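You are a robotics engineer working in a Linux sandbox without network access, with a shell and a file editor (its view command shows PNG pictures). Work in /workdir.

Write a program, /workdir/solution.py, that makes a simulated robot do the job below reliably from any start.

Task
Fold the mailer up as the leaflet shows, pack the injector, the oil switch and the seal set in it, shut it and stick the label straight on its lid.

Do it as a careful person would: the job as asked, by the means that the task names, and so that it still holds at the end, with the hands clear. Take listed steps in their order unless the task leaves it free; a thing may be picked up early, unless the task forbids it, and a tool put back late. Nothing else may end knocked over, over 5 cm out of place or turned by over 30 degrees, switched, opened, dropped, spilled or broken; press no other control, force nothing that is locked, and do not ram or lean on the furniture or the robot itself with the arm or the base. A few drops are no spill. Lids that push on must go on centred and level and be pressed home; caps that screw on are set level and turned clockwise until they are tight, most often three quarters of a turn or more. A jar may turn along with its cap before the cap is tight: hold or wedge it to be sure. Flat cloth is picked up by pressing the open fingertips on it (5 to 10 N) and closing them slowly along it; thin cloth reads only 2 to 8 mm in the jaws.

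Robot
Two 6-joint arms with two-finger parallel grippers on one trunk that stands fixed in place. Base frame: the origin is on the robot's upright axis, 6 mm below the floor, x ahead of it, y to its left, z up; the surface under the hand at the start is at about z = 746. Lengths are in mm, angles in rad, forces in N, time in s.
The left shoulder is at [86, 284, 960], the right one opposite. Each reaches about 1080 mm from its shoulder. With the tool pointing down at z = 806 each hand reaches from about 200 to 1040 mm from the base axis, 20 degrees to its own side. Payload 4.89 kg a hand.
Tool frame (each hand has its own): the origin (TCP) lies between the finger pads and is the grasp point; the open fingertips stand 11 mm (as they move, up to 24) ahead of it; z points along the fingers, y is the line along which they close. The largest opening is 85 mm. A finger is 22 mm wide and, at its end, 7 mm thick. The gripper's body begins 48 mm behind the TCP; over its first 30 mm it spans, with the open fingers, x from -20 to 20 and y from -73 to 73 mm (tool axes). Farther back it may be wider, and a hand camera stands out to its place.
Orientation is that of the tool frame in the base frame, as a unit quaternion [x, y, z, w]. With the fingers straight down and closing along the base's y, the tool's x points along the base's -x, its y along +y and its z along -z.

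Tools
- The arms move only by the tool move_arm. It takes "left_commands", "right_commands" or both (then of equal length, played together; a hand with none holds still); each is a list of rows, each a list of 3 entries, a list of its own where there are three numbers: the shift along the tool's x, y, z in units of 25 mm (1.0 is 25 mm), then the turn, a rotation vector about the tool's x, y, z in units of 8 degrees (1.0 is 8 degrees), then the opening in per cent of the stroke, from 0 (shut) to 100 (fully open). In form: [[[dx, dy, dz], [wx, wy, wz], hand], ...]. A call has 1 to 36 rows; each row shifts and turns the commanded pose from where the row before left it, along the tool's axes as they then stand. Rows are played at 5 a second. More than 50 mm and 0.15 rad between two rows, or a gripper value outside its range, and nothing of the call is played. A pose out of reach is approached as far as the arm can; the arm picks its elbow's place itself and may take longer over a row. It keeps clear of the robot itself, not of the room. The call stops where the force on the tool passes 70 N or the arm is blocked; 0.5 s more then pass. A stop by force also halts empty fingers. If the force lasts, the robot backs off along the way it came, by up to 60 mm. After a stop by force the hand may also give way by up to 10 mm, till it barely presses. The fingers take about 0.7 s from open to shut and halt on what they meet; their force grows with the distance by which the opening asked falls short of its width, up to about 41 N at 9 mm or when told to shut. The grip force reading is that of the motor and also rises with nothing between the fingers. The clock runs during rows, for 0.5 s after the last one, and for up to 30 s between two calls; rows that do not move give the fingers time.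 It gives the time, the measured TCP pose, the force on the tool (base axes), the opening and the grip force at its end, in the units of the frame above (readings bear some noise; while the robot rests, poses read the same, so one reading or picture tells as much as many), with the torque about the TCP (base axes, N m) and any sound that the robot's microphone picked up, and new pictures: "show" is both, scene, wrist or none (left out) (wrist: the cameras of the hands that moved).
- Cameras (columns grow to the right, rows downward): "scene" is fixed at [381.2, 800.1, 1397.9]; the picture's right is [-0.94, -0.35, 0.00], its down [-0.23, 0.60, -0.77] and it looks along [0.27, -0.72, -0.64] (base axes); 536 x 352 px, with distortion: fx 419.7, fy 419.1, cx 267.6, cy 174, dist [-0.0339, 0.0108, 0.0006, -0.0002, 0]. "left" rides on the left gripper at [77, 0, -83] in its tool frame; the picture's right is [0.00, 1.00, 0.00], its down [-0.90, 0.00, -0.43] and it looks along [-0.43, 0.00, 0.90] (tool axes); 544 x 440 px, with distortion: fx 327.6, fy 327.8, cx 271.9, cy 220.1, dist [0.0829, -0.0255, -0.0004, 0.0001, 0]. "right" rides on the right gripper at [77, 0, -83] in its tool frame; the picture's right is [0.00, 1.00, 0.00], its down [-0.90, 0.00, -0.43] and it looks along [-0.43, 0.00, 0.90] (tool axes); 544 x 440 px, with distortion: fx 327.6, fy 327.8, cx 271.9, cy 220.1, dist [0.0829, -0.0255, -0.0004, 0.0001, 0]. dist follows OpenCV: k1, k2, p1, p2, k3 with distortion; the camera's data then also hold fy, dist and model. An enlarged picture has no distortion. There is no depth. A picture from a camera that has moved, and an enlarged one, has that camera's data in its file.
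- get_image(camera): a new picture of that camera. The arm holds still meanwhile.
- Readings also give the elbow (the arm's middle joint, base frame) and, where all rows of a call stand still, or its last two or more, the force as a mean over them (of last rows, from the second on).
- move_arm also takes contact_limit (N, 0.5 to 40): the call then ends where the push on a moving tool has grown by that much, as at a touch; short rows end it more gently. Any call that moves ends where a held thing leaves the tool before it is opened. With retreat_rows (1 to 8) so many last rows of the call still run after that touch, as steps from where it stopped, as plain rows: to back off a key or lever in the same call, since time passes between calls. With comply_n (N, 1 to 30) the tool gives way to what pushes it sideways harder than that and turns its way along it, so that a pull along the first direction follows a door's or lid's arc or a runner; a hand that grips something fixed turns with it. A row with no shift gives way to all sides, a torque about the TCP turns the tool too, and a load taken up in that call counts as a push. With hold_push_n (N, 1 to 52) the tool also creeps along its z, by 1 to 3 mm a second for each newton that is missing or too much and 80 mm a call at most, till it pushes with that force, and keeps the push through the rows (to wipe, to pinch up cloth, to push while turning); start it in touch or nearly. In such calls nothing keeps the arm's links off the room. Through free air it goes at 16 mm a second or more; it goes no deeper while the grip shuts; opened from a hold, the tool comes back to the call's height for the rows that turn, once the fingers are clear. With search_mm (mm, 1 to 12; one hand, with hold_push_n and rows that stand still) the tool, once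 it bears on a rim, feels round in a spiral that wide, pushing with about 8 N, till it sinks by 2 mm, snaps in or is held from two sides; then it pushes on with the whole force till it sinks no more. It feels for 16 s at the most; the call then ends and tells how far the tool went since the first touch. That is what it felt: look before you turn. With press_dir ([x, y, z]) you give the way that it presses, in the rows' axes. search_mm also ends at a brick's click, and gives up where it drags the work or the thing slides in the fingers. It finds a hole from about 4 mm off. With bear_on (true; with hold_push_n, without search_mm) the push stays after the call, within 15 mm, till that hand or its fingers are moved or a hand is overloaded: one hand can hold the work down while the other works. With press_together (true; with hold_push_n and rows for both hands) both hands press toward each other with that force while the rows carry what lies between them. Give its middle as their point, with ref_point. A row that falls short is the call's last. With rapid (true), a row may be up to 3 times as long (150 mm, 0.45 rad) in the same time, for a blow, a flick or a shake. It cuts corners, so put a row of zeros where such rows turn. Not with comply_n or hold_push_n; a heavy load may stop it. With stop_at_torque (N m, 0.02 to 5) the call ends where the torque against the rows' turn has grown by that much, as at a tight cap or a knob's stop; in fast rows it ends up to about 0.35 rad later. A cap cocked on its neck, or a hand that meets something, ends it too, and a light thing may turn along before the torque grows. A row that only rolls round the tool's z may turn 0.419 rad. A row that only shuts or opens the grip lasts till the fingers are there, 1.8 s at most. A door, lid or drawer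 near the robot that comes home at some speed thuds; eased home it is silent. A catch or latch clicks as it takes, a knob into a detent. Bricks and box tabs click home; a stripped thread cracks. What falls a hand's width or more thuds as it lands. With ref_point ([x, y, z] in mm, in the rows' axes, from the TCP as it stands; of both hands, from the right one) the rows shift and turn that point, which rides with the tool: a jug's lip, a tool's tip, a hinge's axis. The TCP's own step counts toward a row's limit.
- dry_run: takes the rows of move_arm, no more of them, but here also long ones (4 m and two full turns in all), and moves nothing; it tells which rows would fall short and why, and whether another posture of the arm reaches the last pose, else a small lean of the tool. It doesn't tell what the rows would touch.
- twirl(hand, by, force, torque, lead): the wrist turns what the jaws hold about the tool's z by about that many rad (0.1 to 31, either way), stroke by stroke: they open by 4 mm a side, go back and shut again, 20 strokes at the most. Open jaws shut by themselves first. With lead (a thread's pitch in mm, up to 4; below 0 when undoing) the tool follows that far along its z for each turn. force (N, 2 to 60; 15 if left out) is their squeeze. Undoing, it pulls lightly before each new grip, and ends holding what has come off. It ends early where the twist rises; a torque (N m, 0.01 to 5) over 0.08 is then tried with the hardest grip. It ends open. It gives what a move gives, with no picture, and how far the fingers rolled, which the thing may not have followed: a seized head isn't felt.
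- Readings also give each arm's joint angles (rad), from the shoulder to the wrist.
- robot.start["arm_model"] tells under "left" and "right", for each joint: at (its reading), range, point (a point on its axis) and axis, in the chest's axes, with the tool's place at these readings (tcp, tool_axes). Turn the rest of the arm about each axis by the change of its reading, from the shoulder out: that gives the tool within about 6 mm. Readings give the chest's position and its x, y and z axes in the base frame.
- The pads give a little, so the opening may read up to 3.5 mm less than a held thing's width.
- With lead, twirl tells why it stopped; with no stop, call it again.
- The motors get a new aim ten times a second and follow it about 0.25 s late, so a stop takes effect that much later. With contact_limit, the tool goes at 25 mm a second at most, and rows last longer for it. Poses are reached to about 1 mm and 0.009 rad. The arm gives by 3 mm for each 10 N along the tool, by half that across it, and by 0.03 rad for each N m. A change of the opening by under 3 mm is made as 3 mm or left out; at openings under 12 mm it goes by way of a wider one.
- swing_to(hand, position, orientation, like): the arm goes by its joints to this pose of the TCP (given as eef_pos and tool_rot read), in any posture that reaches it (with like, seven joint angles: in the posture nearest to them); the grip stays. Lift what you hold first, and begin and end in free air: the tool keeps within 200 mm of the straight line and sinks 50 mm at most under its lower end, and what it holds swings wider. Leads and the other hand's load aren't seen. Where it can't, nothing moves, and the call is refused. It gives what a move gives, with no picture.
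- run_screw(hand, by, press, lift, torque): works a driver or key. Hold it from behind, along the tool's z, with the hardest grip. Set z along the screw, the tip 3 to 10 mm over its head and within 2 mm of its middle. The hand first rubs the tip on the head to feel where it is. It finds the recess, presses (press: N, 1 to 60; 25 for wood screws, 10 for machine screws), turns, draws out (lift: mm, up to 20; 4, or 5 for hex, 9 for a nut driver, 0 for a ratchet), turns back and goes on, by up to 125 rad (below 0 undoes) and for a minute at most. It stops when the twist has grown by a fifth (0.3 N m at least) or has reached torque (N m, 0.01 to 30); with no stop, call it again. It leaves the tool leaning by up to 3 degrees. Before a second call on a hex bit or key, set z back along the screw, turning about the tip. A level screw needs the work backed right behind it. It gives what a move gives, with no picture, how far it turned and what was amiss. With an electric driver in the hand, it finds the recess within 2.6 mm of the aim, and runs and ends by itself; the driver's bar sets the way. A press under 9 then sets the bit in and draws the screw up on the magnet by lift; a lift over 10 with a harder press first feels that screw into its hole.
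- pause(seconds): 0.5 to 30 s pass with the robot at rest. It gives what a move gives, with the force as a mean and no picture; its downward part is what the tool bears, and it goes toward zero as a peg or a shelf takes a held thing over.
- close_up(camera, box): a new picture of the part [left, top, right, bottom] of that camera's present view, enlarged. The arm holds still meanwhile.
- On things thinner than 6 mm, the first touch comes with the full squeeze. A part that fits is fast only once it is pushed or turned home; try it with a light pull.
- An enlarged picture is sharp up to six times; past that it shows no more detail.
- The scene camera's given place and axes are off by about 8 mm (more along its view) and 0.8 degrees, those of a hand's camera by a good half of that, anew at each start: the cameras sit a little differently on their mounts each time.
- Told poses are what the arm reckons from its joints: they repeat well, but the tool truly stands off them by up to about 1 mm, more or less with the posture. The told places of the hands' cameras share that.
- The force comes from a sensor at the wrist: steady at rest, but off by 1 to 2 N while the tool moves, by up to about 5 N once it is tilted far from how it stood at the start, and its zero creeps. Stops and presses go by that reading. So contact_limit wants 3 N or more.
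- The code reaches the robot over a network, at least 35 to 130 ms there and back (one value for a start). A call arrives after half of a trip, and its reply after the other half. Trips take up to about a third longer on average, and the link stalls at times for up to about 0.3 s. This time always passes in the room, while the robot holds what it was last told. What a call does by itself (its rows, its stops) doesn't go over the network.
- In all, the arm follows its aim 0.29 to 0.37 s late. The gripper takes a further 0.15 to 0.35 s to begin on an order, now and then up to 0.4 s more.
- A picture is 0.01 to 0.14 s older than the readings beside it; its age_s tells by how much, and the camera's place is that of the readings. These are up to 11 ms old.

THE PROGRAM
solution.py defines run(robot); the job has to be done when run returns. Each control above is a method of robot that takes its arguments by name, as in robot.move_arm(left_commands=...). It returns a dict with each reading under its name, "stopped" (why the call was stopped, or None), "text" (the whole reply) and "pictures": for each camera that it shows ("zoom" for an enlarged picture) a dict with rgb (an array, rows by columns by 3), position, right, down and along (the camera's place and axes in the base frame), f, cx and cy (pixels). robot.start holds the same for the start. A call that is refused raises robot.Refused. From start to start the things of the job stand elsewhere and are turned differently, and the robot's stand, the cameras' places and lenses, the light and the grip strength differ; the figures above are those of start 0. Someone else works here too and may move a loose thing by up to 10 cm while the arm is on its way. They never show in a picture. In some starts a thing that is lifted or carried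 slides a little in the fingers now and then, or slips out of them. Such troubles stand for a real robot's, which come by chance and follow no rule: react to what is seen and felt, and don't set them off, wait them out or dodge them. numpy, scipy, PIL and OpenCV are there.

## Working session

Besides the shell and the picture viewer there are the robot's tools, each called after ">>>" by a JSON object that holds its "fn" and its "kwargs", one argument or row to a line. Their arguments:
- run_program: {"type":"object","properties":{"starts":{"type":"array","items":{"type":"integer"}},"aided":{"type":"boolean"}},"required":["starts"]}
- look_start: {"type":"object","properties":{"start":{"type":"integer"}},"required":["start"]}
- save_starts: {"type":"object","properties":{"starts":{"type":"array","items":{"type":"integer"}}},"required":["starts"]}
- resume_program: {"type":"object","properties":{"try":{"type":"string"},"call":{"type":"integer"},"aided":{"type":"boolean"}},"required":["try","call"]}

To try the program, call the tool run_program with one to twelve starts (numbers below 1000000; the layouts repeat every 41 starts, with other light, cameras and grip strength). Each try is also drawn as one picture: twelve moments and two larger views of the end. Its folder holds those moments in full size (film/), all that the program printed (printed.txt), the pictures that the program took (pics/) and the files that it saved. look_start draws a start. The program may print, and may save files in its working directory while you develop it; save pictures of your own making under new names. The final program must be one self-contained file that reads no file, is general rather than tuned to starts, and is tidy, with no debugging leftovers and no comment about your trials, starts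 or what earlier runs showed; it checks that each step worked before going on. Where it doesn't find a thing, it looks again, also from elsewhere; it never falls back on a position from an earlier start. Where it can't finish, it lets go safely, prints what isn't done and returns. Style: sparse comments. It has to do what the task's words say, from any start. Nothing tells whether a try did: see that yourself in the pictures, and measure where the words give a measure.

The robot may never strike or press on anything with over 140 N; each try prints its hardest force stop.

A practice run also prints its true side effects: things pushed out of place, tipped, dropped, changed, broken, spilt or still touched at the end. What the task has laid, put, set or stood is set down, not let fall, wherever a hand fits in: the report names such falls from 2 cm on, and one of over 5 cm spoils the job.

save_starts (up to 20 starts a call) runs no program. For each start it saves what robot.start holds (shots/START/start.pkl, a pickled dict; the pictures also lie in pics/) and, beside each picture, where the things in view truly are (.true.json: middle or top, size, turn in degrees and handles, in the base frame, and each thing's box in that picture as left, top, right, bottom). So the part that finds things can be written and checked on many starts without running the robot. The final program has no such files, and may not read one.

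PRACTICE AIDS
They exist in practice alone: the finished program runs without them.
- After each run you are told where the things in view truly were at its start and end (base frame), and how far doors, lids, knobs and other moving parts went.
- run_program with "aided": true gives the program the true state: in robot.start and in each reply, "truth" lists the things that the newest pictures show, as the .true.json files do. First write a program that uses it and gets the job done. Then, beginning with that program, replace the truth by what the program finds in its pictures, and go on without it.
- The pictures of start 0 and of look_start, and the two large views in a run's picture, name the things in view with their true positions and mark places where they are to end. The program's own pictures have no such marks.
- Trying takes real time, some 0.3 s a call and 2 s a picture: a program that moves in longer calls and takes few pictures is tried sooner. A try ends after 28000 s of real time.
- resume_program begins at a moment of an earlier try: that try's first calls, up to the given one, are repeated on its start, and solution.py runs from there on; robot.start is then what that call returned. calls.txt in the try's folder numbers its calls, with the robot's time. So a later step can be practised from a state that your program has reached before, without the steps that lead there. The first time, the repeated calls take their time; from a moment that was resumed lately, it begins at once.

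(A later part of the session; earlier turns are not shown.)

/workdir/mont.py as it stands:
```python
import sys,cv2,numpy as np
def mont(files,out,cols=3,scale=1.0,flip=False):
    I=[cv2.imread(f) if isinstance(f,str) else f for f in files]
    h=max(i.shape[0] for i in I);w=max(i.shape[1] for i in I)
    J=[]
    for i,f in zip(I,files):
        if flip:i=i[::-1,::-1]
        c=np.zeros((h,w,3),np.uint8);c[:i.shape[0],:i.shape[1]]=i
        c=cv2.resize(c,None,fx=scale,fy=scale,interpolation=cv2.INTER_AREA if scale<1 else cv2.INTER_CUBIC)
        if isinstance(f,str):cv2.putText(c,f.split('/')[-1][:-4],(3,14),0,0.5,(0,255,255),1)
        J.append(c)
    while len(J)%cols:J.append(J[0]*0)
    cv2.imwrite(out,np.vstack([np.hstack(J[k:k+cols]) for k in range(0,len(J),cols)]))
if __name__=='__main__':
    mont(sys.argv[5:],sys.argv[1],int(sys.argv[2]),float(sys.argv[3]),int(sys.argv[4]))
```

View /tmp/a.png

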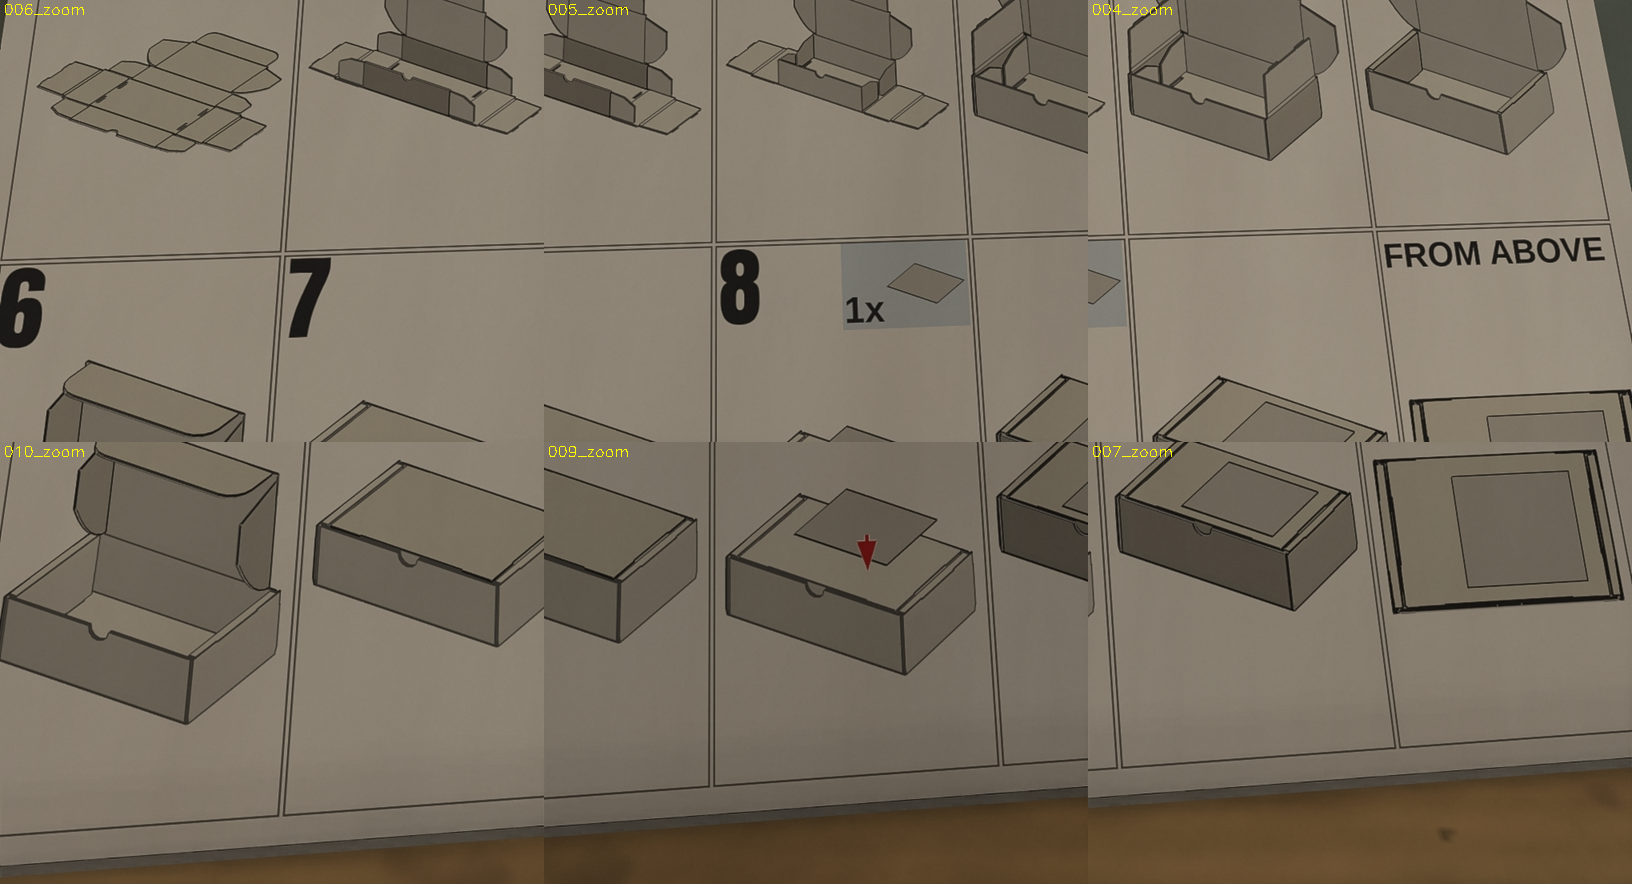

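View /tmp/b.png

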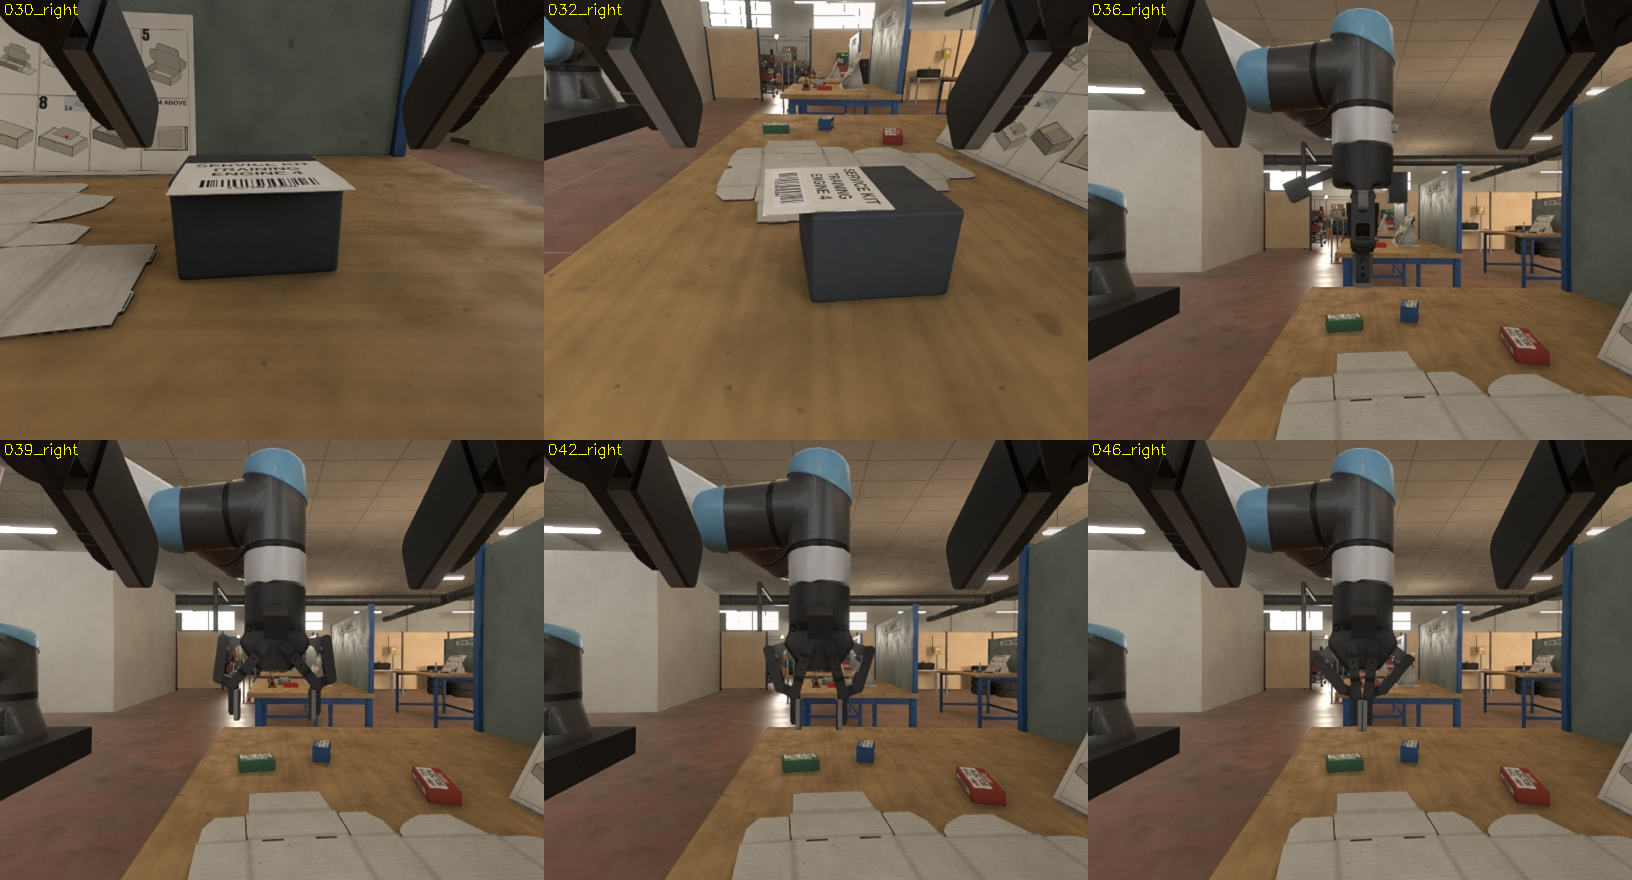

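```bash
cd /workdir; cat > ortho0.py <<'EOF'
import json,cv2,numpy as np,glob
from collections import defaultdict
# geometry from truth in mailer frame
acc=defaultdict(list)
for s in range(26):
    T={}
    for c in ['scene','left','right']:
        for t in json.load(open(f'shots/{s}/pics/000_{c}.true.json'))['things']: T[t['name']]=t
    m=T['mailer'];a=np.radians(m['yaw']);R=np.array([[np.cos(a),-np.sin(a)],[np.sin(a),np.cos(a)]])
    for n,t in T.items():
        if n.startswith('mailer '):
            for k in ('centre','pivot','top'):
                if k in t: acc[n,k].append(R.T@(np.array(t[k][:2])-m['centre'][:2]))
            if 'handles' in t: acc[n,'h'].append(R.T@(np.array(t['handles'][0][:2])-m['centre'][:2]))
for k in sorted(acc): print(k,len(acc[k]),np.mean(acc[k],0).round(1))
def proj(c,P):
    d=P-np.array(c['position']);z=d@np.array(c['along']);x=d@np.array(c['right'])/z;y=d@np.array(c['down'])/z
    k=c.get('dist',[0]*5);r2=x*x+y*y;s=1+k[0]*r2+k[1]*r2*r2
    u=x*s+2*k[2]*x*y+k[3]*(r2+2*x*x);v=y*s+k[2]*(r2+2*y*y)+2*k[3]*x*y
    u[r2>1.5]=9
    return u*c['f']+c['cx'],v*c.get('fy',c['f'])+c['cy']
a=np.radians(-83.9);R=np.array([[np.cos(a),-np.sin(a)],[np.sin(a),np.cos(a)]])
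S=3
U,V=np.meshgrid(np.arange(-260,260,1/S),np.arange(320,-140,-1/S))
P=np.dstack([641+R[0,0]*U+R[0,1]*V,49.6+R[1,0]*U+R[1,1]*V,U*0+749])
for n in ['015']:
    c=json.load(open(f'runs/004_start0/pics/{n}_right.json'));im=cv2.imread(f'runs/004_start0/pics/{n}_right.png')
    u,v=proj(c,P);o=cv2.remap(im,u.astype('f4'),v.astype('f4'),cv2.INTER_CUBIC)
    o=cv2.convertScaleAbs(o,alpha=1.5)
    for x in range(-250,260,50):
        cv2.line(o,((x+260)*S,0),((x+260)*S,15),(0,255,255));cv2.putText(o,str(x),((x+260)*S,28),0,.5,(0,255,255))
        for y in range(-100,320,50): cv2.drawMarker(o,((x+260)*S,(320-y)*S),(255,0,0),0,7)
    for y in range(-100,320,50): cv2.putText(o,str(y),(0,(320-y)*S),0,.5,(0,255,255))
    cv2.imwrite(f'/tmp/o{n}.png',o)
EOF
python3 ortho0.py; python3 mont.py /tmp/b.png 3 1 1 runs/004_start0/pics/0{17,20,22,25,27}_right.png
```

```text
('mailer back wall', 'centre') 23 [-0.1 92.3]
('mailer back wall', 'pivot') 23 [-0.1 61.6]
('mailer front wall', 'centre') 19 [  0.1 -91.7]
('mailer front wall', 'pivot') 19 [  0.  -61.4]
('mailer inside', 'top') 26 [0.1 4. ]
('mailer left back ear', 'centre') 12 [-127.2   90.8]
('mailer left back ear', 'h') 12 [-149.2   87.1]
('mailer left back ear', 'pivot') 12 [-99.7  93. ]
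('mailer left front ear', 'centre') 13 [-127.6  -90.5]
('mailer left front ear', 'h') 13 [-149.6  -86.6]
('mailer left front ear', 'pivot') 13 [-100.1  -92.6]
('mailer left inner wall', 'centre') 18 [-2.012e+02 -1.000e-01]
('mailer left inner wall', 'h') 18 [-223.5   -0. ]
('mailer left inner wall', 'pivot') 18 [-171.2   -0.2]
('mailer left lid wing', 'centre') 12 [-114.4  183.6]
('mailer left lid wing', 'h') 12 [-135.9  196.7]
('mailer left lid wing', 'pivot') 12 [-91.9 181. ]
('mailer left outer wall', 'centre') 13 [-134.1   -0.2]
('mailer left outer wall', 'pivot') 13 [-1.034e+02 -1.000e-01]
('mailer left wall top', 'centre') 14 [-167.8   -0. ]
('mailer left wall top', 'pivot') 14 [-1.643e+02 -1.000e-01]
('mailer lid', 'centre') 13 [ -0.2 182.5]
('mailer lid', 'pivot') 13 [ -0.2 122.6]
('mailer right back ear', 'centre') 18 [127.2  90.9]
('mailer right back ear', 'h') 18 [149.3  87. ]
('mailer right back ear', 'pivot') 18 [99.8 93. ]
('mailer right front ear', 'centre') 17 [127.4 -90.6]
('mailer right front ear', 'h') 17 [149.2 -86.4]
('mailer right front ear', 'pivot') 17 [ 99.9 -92.7]
('mailer right inner wall', 'centre') 18 [2.01e+02 1.00e-01]
('mailer right inner wall', 'h') 18 [2.232e+02 1.000e-01]
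('mailer right inner wall', 'pivot') 18 [1.71e+02 1.00e-01]
('mailer right lid wing', 'centre') 16 [114.5 183.8]
('mailer right lid wing', 'h') 16 [135.9 196.8]
('mailer right lid wing', 'pivot') 16 [ 91.9 181. ]
('mailer right outer wall', 'centre') 16 [133.8   0.3]
('mailer right outer wall', 'pivot') 16 [103.1   0.2]
('mailer right wall top', 'centre') 17 [167.9   0.2]
('mailer right wall top', 'pivot') 17 [164.2  -0. ]
('mailer tuck flap', 'centre') 10 [  0.4 269.4]
('mailer tuck flap', 'h') 10 [2.000e-01 2.884e+02]
('mailer tuck flap', 'pivot') 10 [1.000e-01 2.423e+02]
```

View /tmp/o015.png

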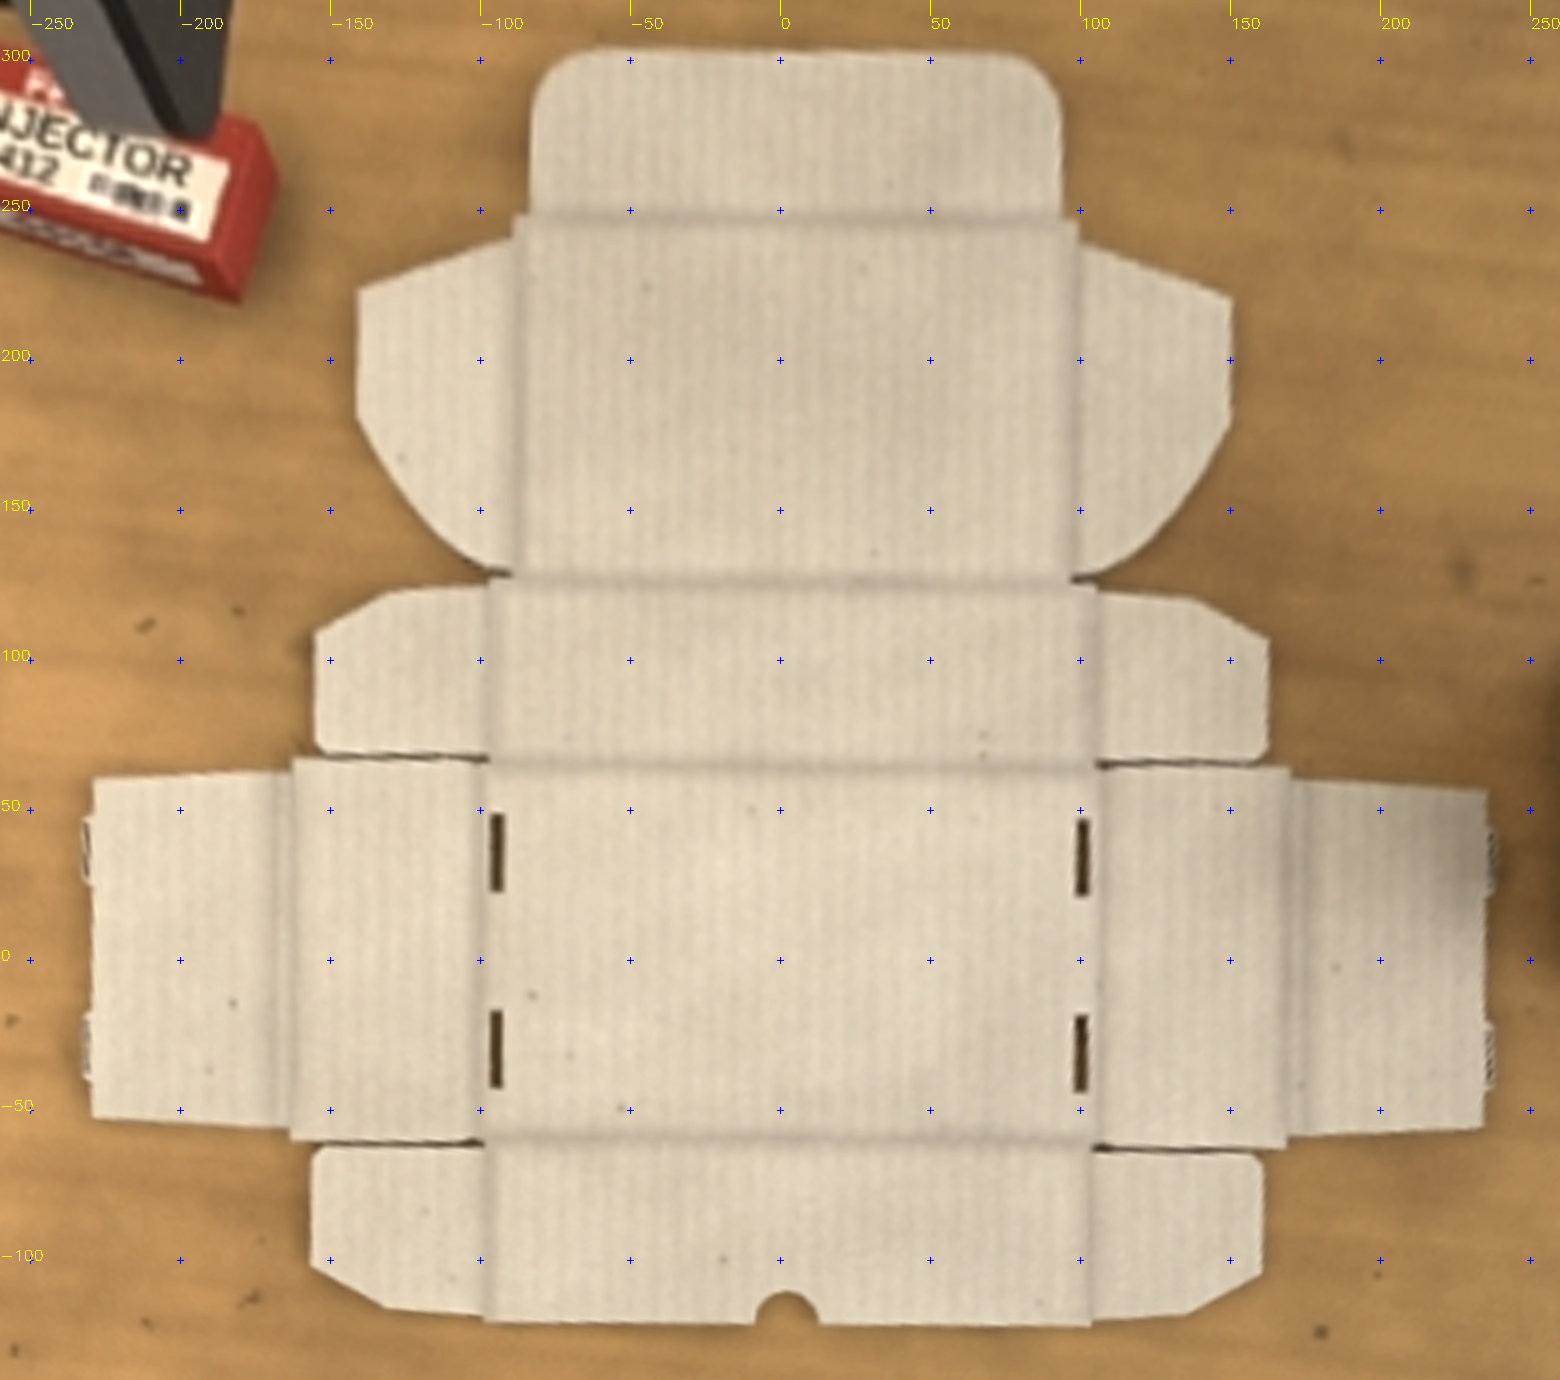

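```bash
cd /workdir; mkdir -p dev
cat > dev/lib.py <<'EOF'
import numpy as np
import cv2
from scipy.spatial.transform import Rotation as Rot

UP = np.array([0.0, 0.0, 1.0])


def vec(*a):
    return np.array(a, float)


def unit(a):
    a = np.asarray(a, float)
    return a / np.linalg.norm(a)


def turn(axis, deg):
    return Rot.from_euler(axis, deg, degrees=True).as_matrix()


def sind(a):
    return np.sin(np.radians(a))


def cosd(a):
    return np.cos(np.radians(a))


def wrap(a, period=360.0):
    return (a + period / 2) % period - period / 2


def aim(z, x):
    """Tool axes with the fingers along z and the camera on the side of x."""
    z = unit(z)
    y = unit(np.cross(z, x))
    return np.column_stack([np.cross(y, z), y, z])


DOWN = aim(-UP, (-1, 0, 0))


def tip_length(gap):
    """How far the fingertips stand ahead of the TCP at this opening."""
    return np.sqrt(57.5 ** 2 - (gap / 2 - 5.5) ** 2) - 33.0


class Pose:
    """Point midway between the fingertips, tool axes and opening in mm."""

    def __init__(self, tip, R, gap):
        self.tip, self.R, self.gap = np.asarray(tip, float), R, float(gap)

    @property
    def tcp(self):
        return self.tip - self.R[:, 2] * tip_length(self.gap)

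    def moved(self, d=(0, 0, 0), gap=None):
        return Pose(self.tip + np.asarray(d, float), self.R, self.gap if gap is None else gap)


def between(a, b, t):
    rv = Rot.from_matrix(a.R.T @ b.R).as_rotvec()
    return Pose(a.tip + t * (b.tip - a.tip), a.R @ Rot.from_rotvec(t * rv).as_matrix(), a.gap + t * (b.gap - a.gap))


class Rig:
    def __init__(self, robot):
        self.robot, self.last = robot, robot.start
        self.at = {}
        for h in ('left', 'right'):
            gap = min(85.0, self.last[h + '_grip_width'])
            self.at[h] = self.measured(h, 0.0 if gap < 2 else gap)

    def measured(self, h, gap=None):
        gap = self.at[h].gap if gap is None else gap
        R = Rot.from_quat(self.last[h + '_tool_rot']).as_matrix()
        return Pose(np.array(self.last[h + '_eef_pos']) + R[:, 2] * tip_length(gap), R, gap)

    def force(self, h):
        return np.array(self.last[h + '_ft_force'])

    def move(self, paths, speed=150.0, rest=0, **options):
        """Play way points for one hand or both; speed in mm/s."""
        paths = {h: [p] if isinstance(p, Pose) else list(p) for h, p in paths.items()}
        count = max(len(p) for p in paths.values())
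        track = {h: [self.at[h]] for h in paths}
        for k in range(count):
            legs = {h: (track[h][-1], p[min(k, len(p) - 1)]) for h, p in paths.items()}
            n = 1.0
            for a, b in legs.values():
                angle = Rot.from_matrix(a.R.T @ b.R).magnitude()
                n = max(n, np.linalg.norm(b.tip - a.tip) / min(speed / 5, 42), angle / 0.14, abs(b.gap - a.gap) / 30)
            n = int(np.ceil(n - 1e-6))
            for h, (a, b) in legs.items():
                track[h] += [between(a, b, (i + 1) / n) for i in range(n)]
        for t in track.values():
            t += [t[-1]] * rest
        total = len(next(iter(track.values()))) - 1
        for first in range(0, total, 36):
            part = {h: t[first:first + 37] for h, t in track.items()}
            rows = {h + '_commands': [[(a.R.T @ (b.tcp - a.tcp) / 25).tolist(),
                                       (Rot.from_matrix(a.R.T @ b.R).as_rotvec(degrees=True) / 8).tolist(),
                                       float(np.clip(b.gap / 0.85, 0, 100))] for a, b in zip(t, t[1:])]
                    for h, t in part.items()}
            self.last = self.robot.move_arm(**rows, **options)
            for h, t in part.items():
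                self.at[h] = t[-1]
            self.log(paths)
            if self.last['stopped']:
                for h in paths:
                    self.at[h] = self.measured(h)
                break
        return self.last['stopped']

    def log(self, hands):
        r = self.last
        known = ('time_s', 'left_', 'right_', 'chest', 'left joints', 'right joints')
        extra = [l for l in r['text'].split('\n') if not l.startswith(known)]
        s = 't=%.1f' % r['time_s']
        for h in hands:
            m = self.measured(h)
            s += ' | %s tip %s err %s %.1fd F %s g %.1f' % (h[0], m.tip.round(1), (m.tip - self.at[h].tip).round(1), np.degrees(Rot.from_matrix(m.R.T @ self.at[h].R).magnitude()), r[h + '_ft_force'], r[h + '_grip_width'])
        print(s, *extra)


class Frame:
    def __init__(self, origin, yaw):
        self.o, self.yaw, self.R = np.asarray(origin, float), yaw, turn('z', yaw)

    def point(self, *p):
        return self.o + self.R @ np.array(p, float).ravel()

    def local(self, p):
        return (np.asarray(p) - self.o) @ self.R

    def pose(self, tip, R, gap=0.0):
        return Pose(self.point(tip), self.R @ R, gap)


def truth(rig, cams=('scene',), tag=''):
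    T = {}
    for c in cams:
        r = rig.robot.get_image(camera=c)
        for t in r.get('truth', []):
            T[t['name']] = t
    m = T.get('mailer')
    if m:
        print('TRUTH', tag, m['centre'], m['yaw'], m['tilt'], {n[7:]: t['now'] for n, t in T.items() if 'now' in t and abs(t['now']) > 0.5})
    return T
EOF
cat > dev/e1.py <<'EOF'
def run(robot):
    g=Rig(robot)
    M=Frame((641,49.6,746),-83.9)
    V=aim((0,0,-1),(0,-1,0))
    HL=aim((sind(40),0,-cosd(40)),(0,-1,0))
    g.move({'left':M.pose((-50,25,60),HL),'right':M.pose((30,-135,60),V)},rest=2)
    g.move({'left':M.pose((-50,25,15),HL),'right':M.pose((30,-135,8),V)},rest=2)
    g.move({'right':M.pose((30,-135,-5),V)},speed=5,contact_limit=4)
    g.move({'right':g.at['right']},rest=2)
    g.move({'right':g.at['right'].moved((0,0,-1))},rest=2)
    g.move({'right':g.at['right'].moved((0,0,-1))},rest=2)
    g.move({'right':g.at['right']},rest=2)
    g.move({'right':g.at['right']},rest=2)
    z=g.measured('right').tip[2]
    for i in range(4): g.move({'right':g.at['right'].moved((0,0,1))},rest=2)
    g.move({'left':M.pose((-50,25,0),HL)},speed=5,contact_limit=6)
    g.move({'left':g.at['left']},rest=2)
    g.move({'left':g.at['left'].moved((0,0,-2))},rest=2)
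    g.move({'right':g.at['right']},rest=2); g.log(['left'])
    g.move({'left':g.at['left']},rest=4,hold_push_n=15,bear_on=True,press_dir=(g.at['left'].R.T@-UP).tolist())
    g.move({'right':g.at['right']},rest=2); g.log(['left'])
    print(g.last['text'])
    truth(g,('scene','left','right'))
EOF
cat > mk.sh <<'EOF'
#!/bin/bash
cd /workdir/dev; cat lib.py "$@" > ../solution.py; python3 -m py_compile ../solution.py; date
EOF
chmod +x mk.sh; ./mk.sh e1.py
```

```text
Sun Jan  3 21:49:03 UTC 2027
```

>>> {"fn": "run_program", "kwargs": {
  "starts": [0],
  "aided": true
}}

```text
start 0: the program ran to its end; ended at 31 s after 21 calls; force stops 0; side effects: sk mailer is still touched; picture: runs/005_start0/film.png
truly, at the start (base frame, mm): mailer middle [641.0, 50.0, 747.0], turned -84.0 degrees; injector middle [866.0, 302.0, 757.0], turned -101.0 degrees; mailer inside top [645.0, 50.0, 749.0], turned -84.0 degrees; oil switch middle [706.0, 466.0, 762.0], turned 77.0 degrees; seal set middle [565.0, 402.0, 757.0], turned -169.0 degrees; label middle [681.0, -267.0, 821.0], turned -83.0 degrees; mailer right inner wall middle [662.0, -151.0, 747.0], turned to 0.0 degrees (shut 90.0, open 0.0); mailer right wall top middle [659.0, -117.0, 747.0], turned to 0.0 degrees (shut 90.0, open 0.0); label feeder middle [717.0, -262.0, 783.0], turned -83.0 degrees; mailer right outer wall middle [655.0, -84.0, 747.0], turned to 0.0 degrees (shut 90.0, open 0.0); mailer right front ear middle [564.0, -87.0, 747.0], turned to -0.0 degrees (shut 90.0, open 0.0); mailer right back ear middle [745.0, -68.0, 747.0], turned to 0.0 degrees (shut 90.0, open 0.0); mailer front wall middle [550.0, 40.0, 747.0], turned to 0.0 degrees (shut 90.0, open 0.0);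 mailer right lid wing middle [836.0, -45.0, 747.0], turned to 0.0 degrees (shut 90.0, open 0.0); mailer back wall middle [733.0, 59.0, 747.0], turned to -0.0 degrees (shut 90.0, open 0.0); mailer left inner wall middle [620.0, 250.0, 747.0], turned to 0.0 degrees (shut 90.0, open 0.0)
truly, at the end (base frame, mm): mailer middle [641.0, 49.0, 747.0], turned -84.0 degrees; injector middle [866.0, 302.0, 757.0], turned -101.0 degrees; mailer inside top [645.0, 50.0, 749.0], turned -84.0 degrees; oil switch middle [706.0, 466.0, 762.0], turned 77.0 degrees; seal set middle [565.0, 402.0, 757.0], turned -169.0 degrees; label middle [681.0, -267.0, 821.0], turned -83.0 degrees; mailer front wall middle [550.0, 40.0, 748.0], turned to 0.0 degrees (shut 90.0, open 0.0); mailer left outer wall middle [627.0, 183.0, 748.0], turned to 0.0 degrees (shut 90.0, open 0.0); mailer left back ear middle [718.0, 186.0, 748.0], turned to 0.0 degrees (shut 90.0, open 0.0); mailer back wall middle [733.0, 59.0, 748.0], turned to 0.0 degrees (shut 90.0, open 0.0); mailer right front ear middle [565.0, -87.0, 748.0], turned to 0.0 degrees (shut 90.0, open 0.0); mailer left front ear middle [538.0, 166.0, 748.0], turned to 0.0 degrees (shut 90.0, open 0.0); mailer left lid wing middle [812.0, 183.0, 748.0], turned to 0.0 degrees (shut 90.0, open 0.0); mailer lid middle [823.0, 69.0, 748.0], turned to -0.0 degrees (shut 90.0, open 0.0); mailer right outer wall middle [656.0, -84.0, 748.0], turned to 0.0 degrees (shut 90.0, open 0.0); mailer right wall top middle [659.0, -118.0, 748.0], turned to -0.0 degrees (shut 90.0, open 0.0)
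truly, parts that move: mailer right inner wall turns from 90 (shut) to 0 (open) degrees: 0 at the start, 0 to 0 on the way, 0 at the end; mailer right wall top turns from 90 (shut) to 0 (open) degrees: 0 at the start, 0 to 0 on the way, -0 at the end; mailer right outer wall turns from 90 (shut) to 0 (open) degrees: 0 at the start, 0 to 0 on the way, 0 at the end; mailer right front ear turns from 90 (shut) to 0 (open) degrees: -0 at the start, -0 to -0 on the way, 0 at the end; mailer right back ear turns from 90 (shut) to 0 (open) degrees: 0 at the start, 0 to 0 on the way, 0 at the end; mailer front wall turns from 90 (shut) to 0 (open) degrees: 0 at the start, 0 to 0 on the way, 0 at the end; mailer right lid wing turns from 90 (shut) to 0 (open) degrees: 0 at the start, 0 to 0 on the way, 0 at the end; mailer back wall turns from 90 (shut) to 0 (open) degrees: -0 at the start, -0 to -0 on the way, 0 at the end
 [-0.4, -0.4, 0.4] g 0.0
t=10.6 | r tip [509.7   5.6 746. ] err [0.  0.1 0.9] 0.0d F [-0.5, -0.5, 2.8] g 0.0
t=11.9 | r tip [509.7   5.6 746. ] err [0.  0.1 1.9] 0.0d F [-1.1, -1.1, 5.3] g 0.0
t=13.3 | r tip [509.7   5.6 746. ] err [0.  0.1 1.9] 0.0d F [-1.1, -1.1, 5.1] g 0.0
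t=14.6 | r tip [509.7   5.6 746. ] err [0.  0.1 1.9] 0.0d F [-1.2, -0.9, 5.1] g 0.0
t=15.9 | r tip [509.7   5.6 746. ] err [0.  0.1 0.9] 0.0d F [-0.5, -0.6, 3.0] g 0.0
t=17.3 | r tip [509.7   5.6 746.1] err [0.  0.1 0. ] 0.0d F [-0.1, -0.4, 0.4] g 0.0
t=18.6 | r tip [509.4   5.8 747.2] err [-0.3  0.3  0.1] 0.0d F [0.1, -0.3, 0.0] g 0.0
t=20.0 | r tip [509.5   5.7 748.1] err [-0.2  0.2  0. ] 0.0d F [-0.4, -0.3, 0.0] g 0.0
t=23.2 | l tip [660.5 103.  751.4] err [-0.   1.   5.4] 0.3d F [3.0, 0.0, -0.2] g 0.0 stopped in row 13 (left hand): the force on the tool changed by as much as was asked; the commanded pose now lies on the row's line, as far along as the tool got
t=24.6 | l tip [660.4 103.1 751.4] err [-0.1  0.1  0. ] 0.0d F [2.7, 0.2, -0.6] g 0.0
t=25.9 | l tip [660.4 103.1 751. ] err [-0.1  0.1  1.6] 0.1d F [1.9, 0.1, 3.2] g 0.0
t=27.2 | r tip [509.4   5.7 748.2] err [-0.3  0.2  0.1] 0.0d F [-0.3, -0.2, 0.0] g 0.0
t=27.2 | l tip [660.4 103.1 751. ] err [-0.1  0.1  1.6] 0.1d F [2.0, 0.3, 3.2] g 0.0
t=28.9 | l tip [660.2 103.  750.9] err [-0.3 -0.   1.5] 0.4d F [-0.2, -0.5, 13.9] g 0.0
t=30.2 | r tip [509.2   5.7 748.3] err [-0.5  0.2  0.2] 0.0d F [-0.2, -0.3, -0.2] g 0.0
t=30.2 | l tip [660.2 103.  750.9] err [-0.3 -0.   1.5] 0.4d F [0.0, -0.5, 13.7] g 0.0
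time_s: 30.2
left_eef_pos: [658.6, 118.5, 769.4]
left_tool_rot: [-0.049, 0.938, -0.342, 0.018]
left_ft_force: [0.0, -0.5, 13.7]
left_mean force: [-0.13, -0.38, 13.79]
left_still pressing with: 15
left_ft_torque: [-0.26, 0.47, -0.18]
left_grip_width: 0.0
left_finger_force: 32.9
left_joint angles: [0.021, 0.726, 0.0, 1.868, 2.697, 0.878, 0.164]
left_elbow: [342.0, 406.9, 1277.9]
right_eef_pos: [509.2, 5.8, 772.5]
right_tool_rot: [-0.051, 0.999, -0.002, -0.001]
right_ft_force: [-0.2, -0.3, -0.2]
right_mean force: [-0.21, -0.27, -0.06]
right_ft_torque: [0.03, -0.04, 0.0]
right_grip_width: 0.0
right_finger_force: 29.1
right_joint angles: [0.541, 0.614, 0.0, 1.799, 2.409, 1.573, 0.436]
right_elbow: [265.9, -288.1, 1307.1]
right joints allow a turn about the tool's z of: [2.618, -3.491]
chest position: [-0.4, -0.2, 960.0]
chest axes: [[1.0, 0.0, 0.0004], [0.0, 1.0, 0.0001], [-0.0004, -0.0001, 1.0]]
TRUTH  [641.0, 49.0, 747.0] -84.0 0 {}
```

```bash
cd /workdir; head -22 $(ls -d runs/* | tail -1)/printed.txt
```

```text
t=3.9 | l tip [660.1 102.7 805.9] err [-0.4  0.7 -0.1] 0.3d F [2.7, -0.6, -0.5] g 0.0 | r tip [509.4   5.4 806.4] err [-0.6 -0.   0.4] 0.4d F [0.3, 0.1, -0.1] g 0.0
t=5.4 | l tip [660.3 103.  760.9] err [-0.2  1.  -0.1] 0.3d F [2.1, -0.2, -1.2] g 0.0 | r tip [509.5   5.4 754.3] err [-0.5 -0.   0.3] 0.4d F [0.3, 0.1, 0.4] g 0.0
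t=8.0 | r tip [509.7   5.5 746.1] err [-0.3  0.1  5.1] 0.4d F [-0.5, -0.6, 0.8] g 0.0 stopped in row 10 (right hand): the force on the tool changed by as much as was asked; the commanded pose now lies on the row's line, as far along as the tool got
t=9.3 | r tip [509.7   5.6 746.1] err [0.  0.1 0. ] 0.0d F [-0.4, -0.4, 0.4] g 0.0
t=10.6 | r tip [509.7   5.6 746. ] err [0.  0.1 0.9] 0.0d F [-0.5, -0.5, 2.8] g 0.0
t=11.9 | r tip [509.7   5.6 746. ] err [0.  0.1 1.9] 0.0d F [-1.1, -1.1, 5.3] g 0.0
t=13.3 | r tip [509.7   5.6 746. ] err [0.  0.1 1.9] 0.0d F [-1.1, -1.1, 5.1] g 0.0
t=14.6 | r tip [509.7   5.6 746. ] err [0.  0.1 1.9] 0.0d F [-1.2, -0.9, 5.1] g 0.0
t=15.9 | r tip [509.7   5.6 746. ] err [0.  0.1 0.9] 0.0d F [-0.5, -0.6, 3.0] g 0.0
t=17.3 | r tip [509.7   5.6 746.1] err [0.  0.1 0. ] 0.0d F [-0.1, -0.4, 0.4] g 0.0
t=18.6 | r tip [509.4   5.8 747.2] err [-0.3  0.3  0.1] 0.0d F [0.1, -0.3, 0.0] g 0.0
t=20.0 | r tip [509.5   5.7 748.1] err [-0.2  0.2  0. ] 0.0d F [-0.4, -0.3, 0.0] g 0.0
t=23.2 | l tip [660.5 103.  751.4] err [-0.   1.   5.4] 0.3d F [3.0, 0.0, -0.2] g 0.0 stopped in row 13 (left hand): the force on the tool changed by as much as was asked; the commanded pose now lies on the row's line, as far along as the tool got
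t=24.6 | l tip [660.4 103.1 751.4] err [-0.1  0.1  0. ] 0.0d F [2.7, 0.2, -0.6] g 0.0
t=25.9 | l tip [660.4 103.1 751. ] err [-0.1  0.1  1.6] 0.1d F [1.9, 0.1, 3.2] g 0.0
t=27.2 | r tip [509.4   5.7 748.2] err [-0.3  0.2  0.1] 0.0d F [-0.3, -0.2, 0.0] g 0.0
t=27.2 | l tip [660.4 103.1 751. ] err [-0.1  0.1  1.6] 0.1d F [2.0, 0.3, 3.2] g 0.0
t=28.9 | l tip [660.2 103.  750.9] err [-0.3 -0.   1.5] 0.4d F [-0.2, -0.5, 13.9] g 0.0
t=30.2 | r tip [509.2   5.7 748.3] err [-0.5  0.2  0.2] 0.0d F [-0.2, -0.3, -0.2] g 0.0
t=30.2 | l tip [660.2 103.  750.9] err [-0.3 -0.   1.5] 0.4d F [0.0, -0.5, 13.7] g 0.0
time_s: 30.2
left_eef_pos: [658.6, 118.5, 769.4]
```

```bash
cd /workdir; python3 - <<'EOF'
s=open('dev/lib.py').read()
s=s.replace("UP = np.array","""LOG = open('log.txt', 'w', buffering=1)
def note(*a):
    print(*a, file=LOG)
UP = np.array""",1)
s=s.replace("print(s, *extra)","note(s, *[e[:150] for e in extra])").replace("print('TRUTH'","note('TRUTH'")
s=s.replace("""            s += ' | %s tip %s err %s %.1fd F %s g %.1f' % (h[0], m.tip.round(1), (m.tip - self.at[h].tip).round(1), np.degrees(Rot.from_matrix(m.R.T @ self.at[h].R).magnitude()), r[h + '_ft_force'], r[h + '_grip_width'])""",
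"""            M = getattr(self, 'M', None) or Frame((0, 0, 0), 0)
            f = lambda a: ','.join('%.1f' % x for x in a)
            s += ' | %s %s e %s %.1fd F %s g %.1f' % (h[0], f(M.local(m.tip)), f((m.tip - self.at[h].tip) @ M.R), np.degrees(Rot.from_matrix(m.R.T @ self.at[h].R).magnitude()), f(self.force(h) @ M.R), r[h + '_grip_width'])""")
open('dev/lib.py','w').write(s)
EOF
cat > dev/e2.py <<'EOF'
def run(robot):
    g=Rig(robot)
    M=g.M=Frame((641,49.6,746),-83.9)
    V=aim((0,0,-1),(0,-1,0))
    HL=aim((sind(40),0,-cosd(40)),(-1,0,0))
    HL=aim((sind(40),0,-cosd(40)),(0,-1,0))
    g.move({'left':M.pose((-70,30,60),HL),'right':M.pose((40,-138,60),V)},rest=1)
    g.move({'left':M.pose((-70,30,10),HL),'right':M.pose((40,-138,5),V)},rest=1)
    g.move({'left':M.pose((-70,30,-1),HL),'right':M.pose((40,-138,0.3),V)},speed=20,rest=2)
    for v in (-134,-133,-132,-131):
        g.move({'right':M.pose((40,v,0.3),V)},speed=20,rest=1)
    def edge(t,i=2): return M.pose((40,-61.5-(60.5-i)*cosd(t)-1.5*sind(t)-11,0.3+60.5*sind(t)-max(0,t-20)*0.25),V)
    for t in (5,10,20,30,45):
        g.move({'right':edge(t)},speed=20,rest=1)
    truth(g,('right',),'held45')
    g.move({'right':g.at['right'].moved(M.R@vec(0,-30,0))},speed=30,rest=1)
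    truth(g,('right',),'free')
    robot.pause(seconds=10)
    truth(g,('right',),'free10s')
EOF
./mk.sh e2.py; cat > lg.sh <<'EOF'
#!/bin/bash
cd /workdir; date; d=$(ls -d runs/* | tail -${1:-1} | head -1); echo $d; cat $d/log.txt
EOF
chmod +x lg.sh
```

```text
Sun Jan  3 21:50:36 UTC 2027
```

>>> {"fn": "run_program", "kwargs": {
  "starts": [0],
  "aided": true
}}

```text
start 0: the program ran to its end; ended at 32 s after 17 calls; force stops 0; side effects: sk mailer is still touched; picture: runs/006_start0/film.png
truly, at the start (base frame, mm): mailer middle [641.0, 50.0, 747.0], turned -84.0 degrees; injector middle [866.0, 302.0, 757.0], turned -101.0 degrees; mailer inside top [645.0, 50.0, 749.0], turned -84.0 degrees; oil switch middle [706.0, 466.0, 762.0], turned 77.0 degrees; seal set middle [565.0, 402.0, 757.0], turned -169.0 degrees; label middle [681.0, -267.0, 821.0], turned -83.0 degrees; mailer right inner wall middle [662.0, -151.0, 747.0], turned to 0.0 degrees (shut 90.0, open 0.0); mailer right wall top middle [659.0, -117.0, 747.0], turned to 0.0 degrees (shut 90.0, open 0.0); label feeder middle [717.0, -262.0, 783.0], turned -83.0 degrees; mailer right outer wall middle [655.0, -84.0, 747.0], turned to 0.0 degrees (shut 90.0, open 0.0); mailer right front ear middle [564.0, -87.0, 747.0], turned to -0.0 degrees (shut 90.0, open 0.0); mailer right back ear middle [745.0, -68.0, 747.0], turned to 0.0 degrees (shut 90.0, open 0.0); mailer front wall middle [550.0, 40.0, 747.0], turned to 0.0 degrees (shut 90.0, open 0.0); mailer right lid wing middle [836.0, -45.0, 747.0], turned to 0.0 degrees (shut 90.0, open 0.0); mailer back wall middle [733.0, 59.0, 747.0], turned to -0.0 degrees (shut 90.0, open 0.0); mailer left inner wall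 middle [620.0, 250.0, 747.0], turned to 0.0 degrees (shut 90.0, open 0.0)
truly, at the end (base frame, mm): mailer middle [642.0, 50.0, 747.0], turned -84.0 degrees; injector middle [866.0, 302.0, 757.0], turned -101.0 degrees; mailer inside top [646.0, 50.0, 749.0], turned -84.0 degrees; oil switch middle [706.0, 466.0, 762.0], turned 77.0 degrees; seal set middle [565.0, 402.0, 757.0], turned -169.0 degrees; label middle [681.0, -267.0, 821.0], turned -83.0 degrees; mailer left outer wall middle [627.0, 183.0, 748.0], turned to 0.0 degrees (shut 90.0, open 0.0); mailer left back ear middle [718.0, 186.0, 748.0], turned to 0.0 degrees (shut 90.0, open 0.0); mailer left wall top middle [624.0, 216.0, 748.0], turned to -0.0 degrees (shut 90.0, open 0.0); mailer front wall middle [551.0, 40.0, 748.0], turned to 1.3 degrees (shut 90.0, open 0.0); mailer back wall middle [733.0, 60.0, 747.0], turned to 0.0 degrees (shut 90.0, open 0.0); mailer right front ear middle [565.0, -87.0, 748.0], turned to 0.0 degrees (shut 90.0, open 0.0); mailer left inner wall middle [620.0, 250.0, 748.0], turned to -0.0 degrees (shut 90.0, open 0.0); mailer left front ear middle [538.0, 166.0, 748.0], turned to 0.0 degrees (shut 90.0, open 0.0); mailer left lid wing middle [812.0, 183.0, 748.0], turned to 0.0 degrees (shut 90.0, open 0.0); mailer lid middle [823.0, 69.0, 747.0], turned to -0.0 degrees (shut 90.0, open 0.0)
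truly, parts that move: mailer right inner wall turns from 90 (shut) to 0 (open) degrees: 0 at the start, 0 to 0 on the way, 0 at the end; mailer right wall top turns from 90 (shut) to 0 (open) degrees: 0 at the start, 0 to 0 on the way, 0 at the end; mailer right outer wall turns from 90 (shut) to 0 (open) degrees: 0 at the start, 0 to 0 on the way, -0 at the end; mailer right front ear turns from 90 (shut) to 0 (open) degrees: -0 at the start, -0 to -0 on the way, 0 at the end; mailer right back ear turns from 90 (shut) to 0 (open) degrees: 0 at the start, 0 to 0 on the way, 0 at the end; mailer front wall turns from 90 (shut) to 0 (open) degrees: 0 at the start, 0 to 1.3 on the way, 1.3 at the end; mailer right lid wing turns from 90 (shut) to 0 (open) degrees: 0 at the start, 0 to 0 on the way, 0 at the end; mailer back wall turns from 90 (shut) to 0 (open) degrees: -0 at the start, -0 to -0 on the way, 0 at the end
```

```bash
cd /workdir; ./lg.sh
```

```text
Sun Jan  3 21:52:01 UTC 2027
runs/006_start0
t=3.5 | l -70.5,30.2,60.0 e -0.5,0.2,-0.0 0.4d F 0.5,2.9,-0.7 g 0.0 | r 39.9,-138.3,59.7 e -0.1,-0.3,-0.3 0.3d F 0.1,-0.1,-0.2 g 0.0
t=4.9 | l -70.6,30.5,9.7 e -0.6,0.5,-0.3 0.4d F 0.8,2.6,-0.6 g 0.0 | r 39.5,-138.1,4.9 e -0.5,-0.1,-0.1 0.4d F 0.0,0.3,-0.1 g 0.0
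t=6.7 | l -70.8,30.3,4.7 e -0.8,0.3,5.7 0.6d F 0.5,-0.9,14.3 g 0.0 | r 39.8,-138.4,0.1 e -0.2,-0.4,-0.2 0.3d F 0.3,0.6,0.1 g 0.0
t=7.8 | r 40.0,-135.2,0.4 e 0.0,-1.2,0.1 0.3d F 0.2,-0.3,-0.3 g 0.0
t=8.9 | r 40.3,-133.5,0.2 e 0.3,-0.5,-0.1 0.3d F 0.6,0.0,0.5 g 0.0
t=10.0 | r 40.0,-133.0,0.3 e 0.0,-1.0,-0.0 0.3d F 0.3,-0.7,0.3 g 0.0
t=11.2 | r 40.2,-132.4,0.4 e 0.2,-1.4,0.1 0.5d F 1.9,-3.5,0.7 g 0.0
t=12.5 | r 39.9,-131.6,5.7 e -0.1,-0.7,0.1 0.3d F 0.5,0.1,-0.3 g 0.0
t=13.8 | r 39.7,-131.5,11.2 e -0.3,-1.1,0.4 0.3d F 0.1,0.4,-0.3 g 0.0
t=15.3 | r 39.8,-128.7,21.0 e -0.2,-0.7,-0.0 0.3d F -0.4,0.3,-0.6 g 0.0
t=16.8 | r 39.9,-124.5,27.8 e -0.1,-0.6,-0.3 0.3d F 0.0,0.3,-0.8 g 0.0
t=18.5 | r 40.1,-115.5,36.3 e 0.1,-0.6,-0.6 0.3d F -0.1,-0.1,-0.8 g 0.0
TRUTH held45 [642.0, 50.0, 747.0] -84.0 0 {'front wall': 1.3}
t=20.7 | r 40.3,-145.7,37.3 e 0.3,-0.8,0.4 0.3d F 0.4,0.6,-0.1 g 0.0
TRUTH free [642.0, 50.0, 747.0] -84.0 0 {'front wall': 1.3}
TRUTH free10s [642.0, 50.0, 747.0] -84.0 0 {'front wall': 1.3}
```

```bash
cd /workdir; cat > dev/e2.py <<'EOF'
def run(robot):
    g=Rig(robot)
    M=g.M=Frame((641,49.6,746),-83.9)
    V=aim((0,0,-1),(0,-1,0))
    HL=aim((sind(40),0,-cosd(40)),(0,-1,0))
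    g.move({'left':M.pose((-70,30,60),HL),'right':M.pose((40,-138,60),V)},rest=1)
    g.move({'left':M.pose((-70,30,10),HL),'right':M.pose((40,-138,5),V)},rest=1)
    g.move({'left':M.pose((-70,30,-7),HL),'right':M.pose((40,-138,0.0),V)},speed=20,rest=2)
    for v in (-133,-131,-130,-129):
        g.move({'right':M.pose((40,v,0.0),V)},speed=20,rest=1)
    def edge(t,i=4): return M.pose((40,-61.5-(60.5-i)*cosd(t)-1.5*sind(t)-11,60.5*sind(t)-max(0,t-20)*0.25),V)
    for t in (1,2,3,4,6,8,12,20,30,45):
        g.move({'right':edge(t)},speed=20,rest=1)
    truth(g,('right',),'held45')
    g.move({'right':g.at['right'].moved(M.R@vec(0,-30,0))},speed=30,rest=1)
    truth(g,('right',),'free')
    # pad face on the right side wall
    P=aim((sind(6),0,-cosd(6)),(0,-1,0))
    P=aim((-sind(6),0,-cosd(6)),(0,-1,0))
    P=aim((sind(8),0,-cosd(8)),(0,-1,0)) if (aim((sind(8),0,-cosd(8)),(0,-1,0))@vec(0,1,0))[2]*(aim((sind(8),0,-cosd(8)),(0,-1,0))@vec(0,1,0))[0]<0 else P
    y=P[:,1]*np.sign(P[0,1])
    def pad(u,w): return M.pose(vec(u,0,w+0.8)-y*20,P,40)
    g.move({'right':[M.pose((40,-140,120),V),pad(237,120),pad(237,10)]},rest=1)
    g.move({'right':pad(237,0)},speed=20,rest=1)
    for u in (233,231,230,229,228):
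        g.move({'right':pad(u,0)},speed=20,rest=1)
    for w in (1,2,3,5,8,12,20):
        g.move({'right':pad(228-w*w/250,w)},speed=20,rest=1)
    truth(g,('right','left'),'side')
EOF
./mk.sh e2.py
```

```text
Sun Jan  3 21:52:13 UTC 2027
```

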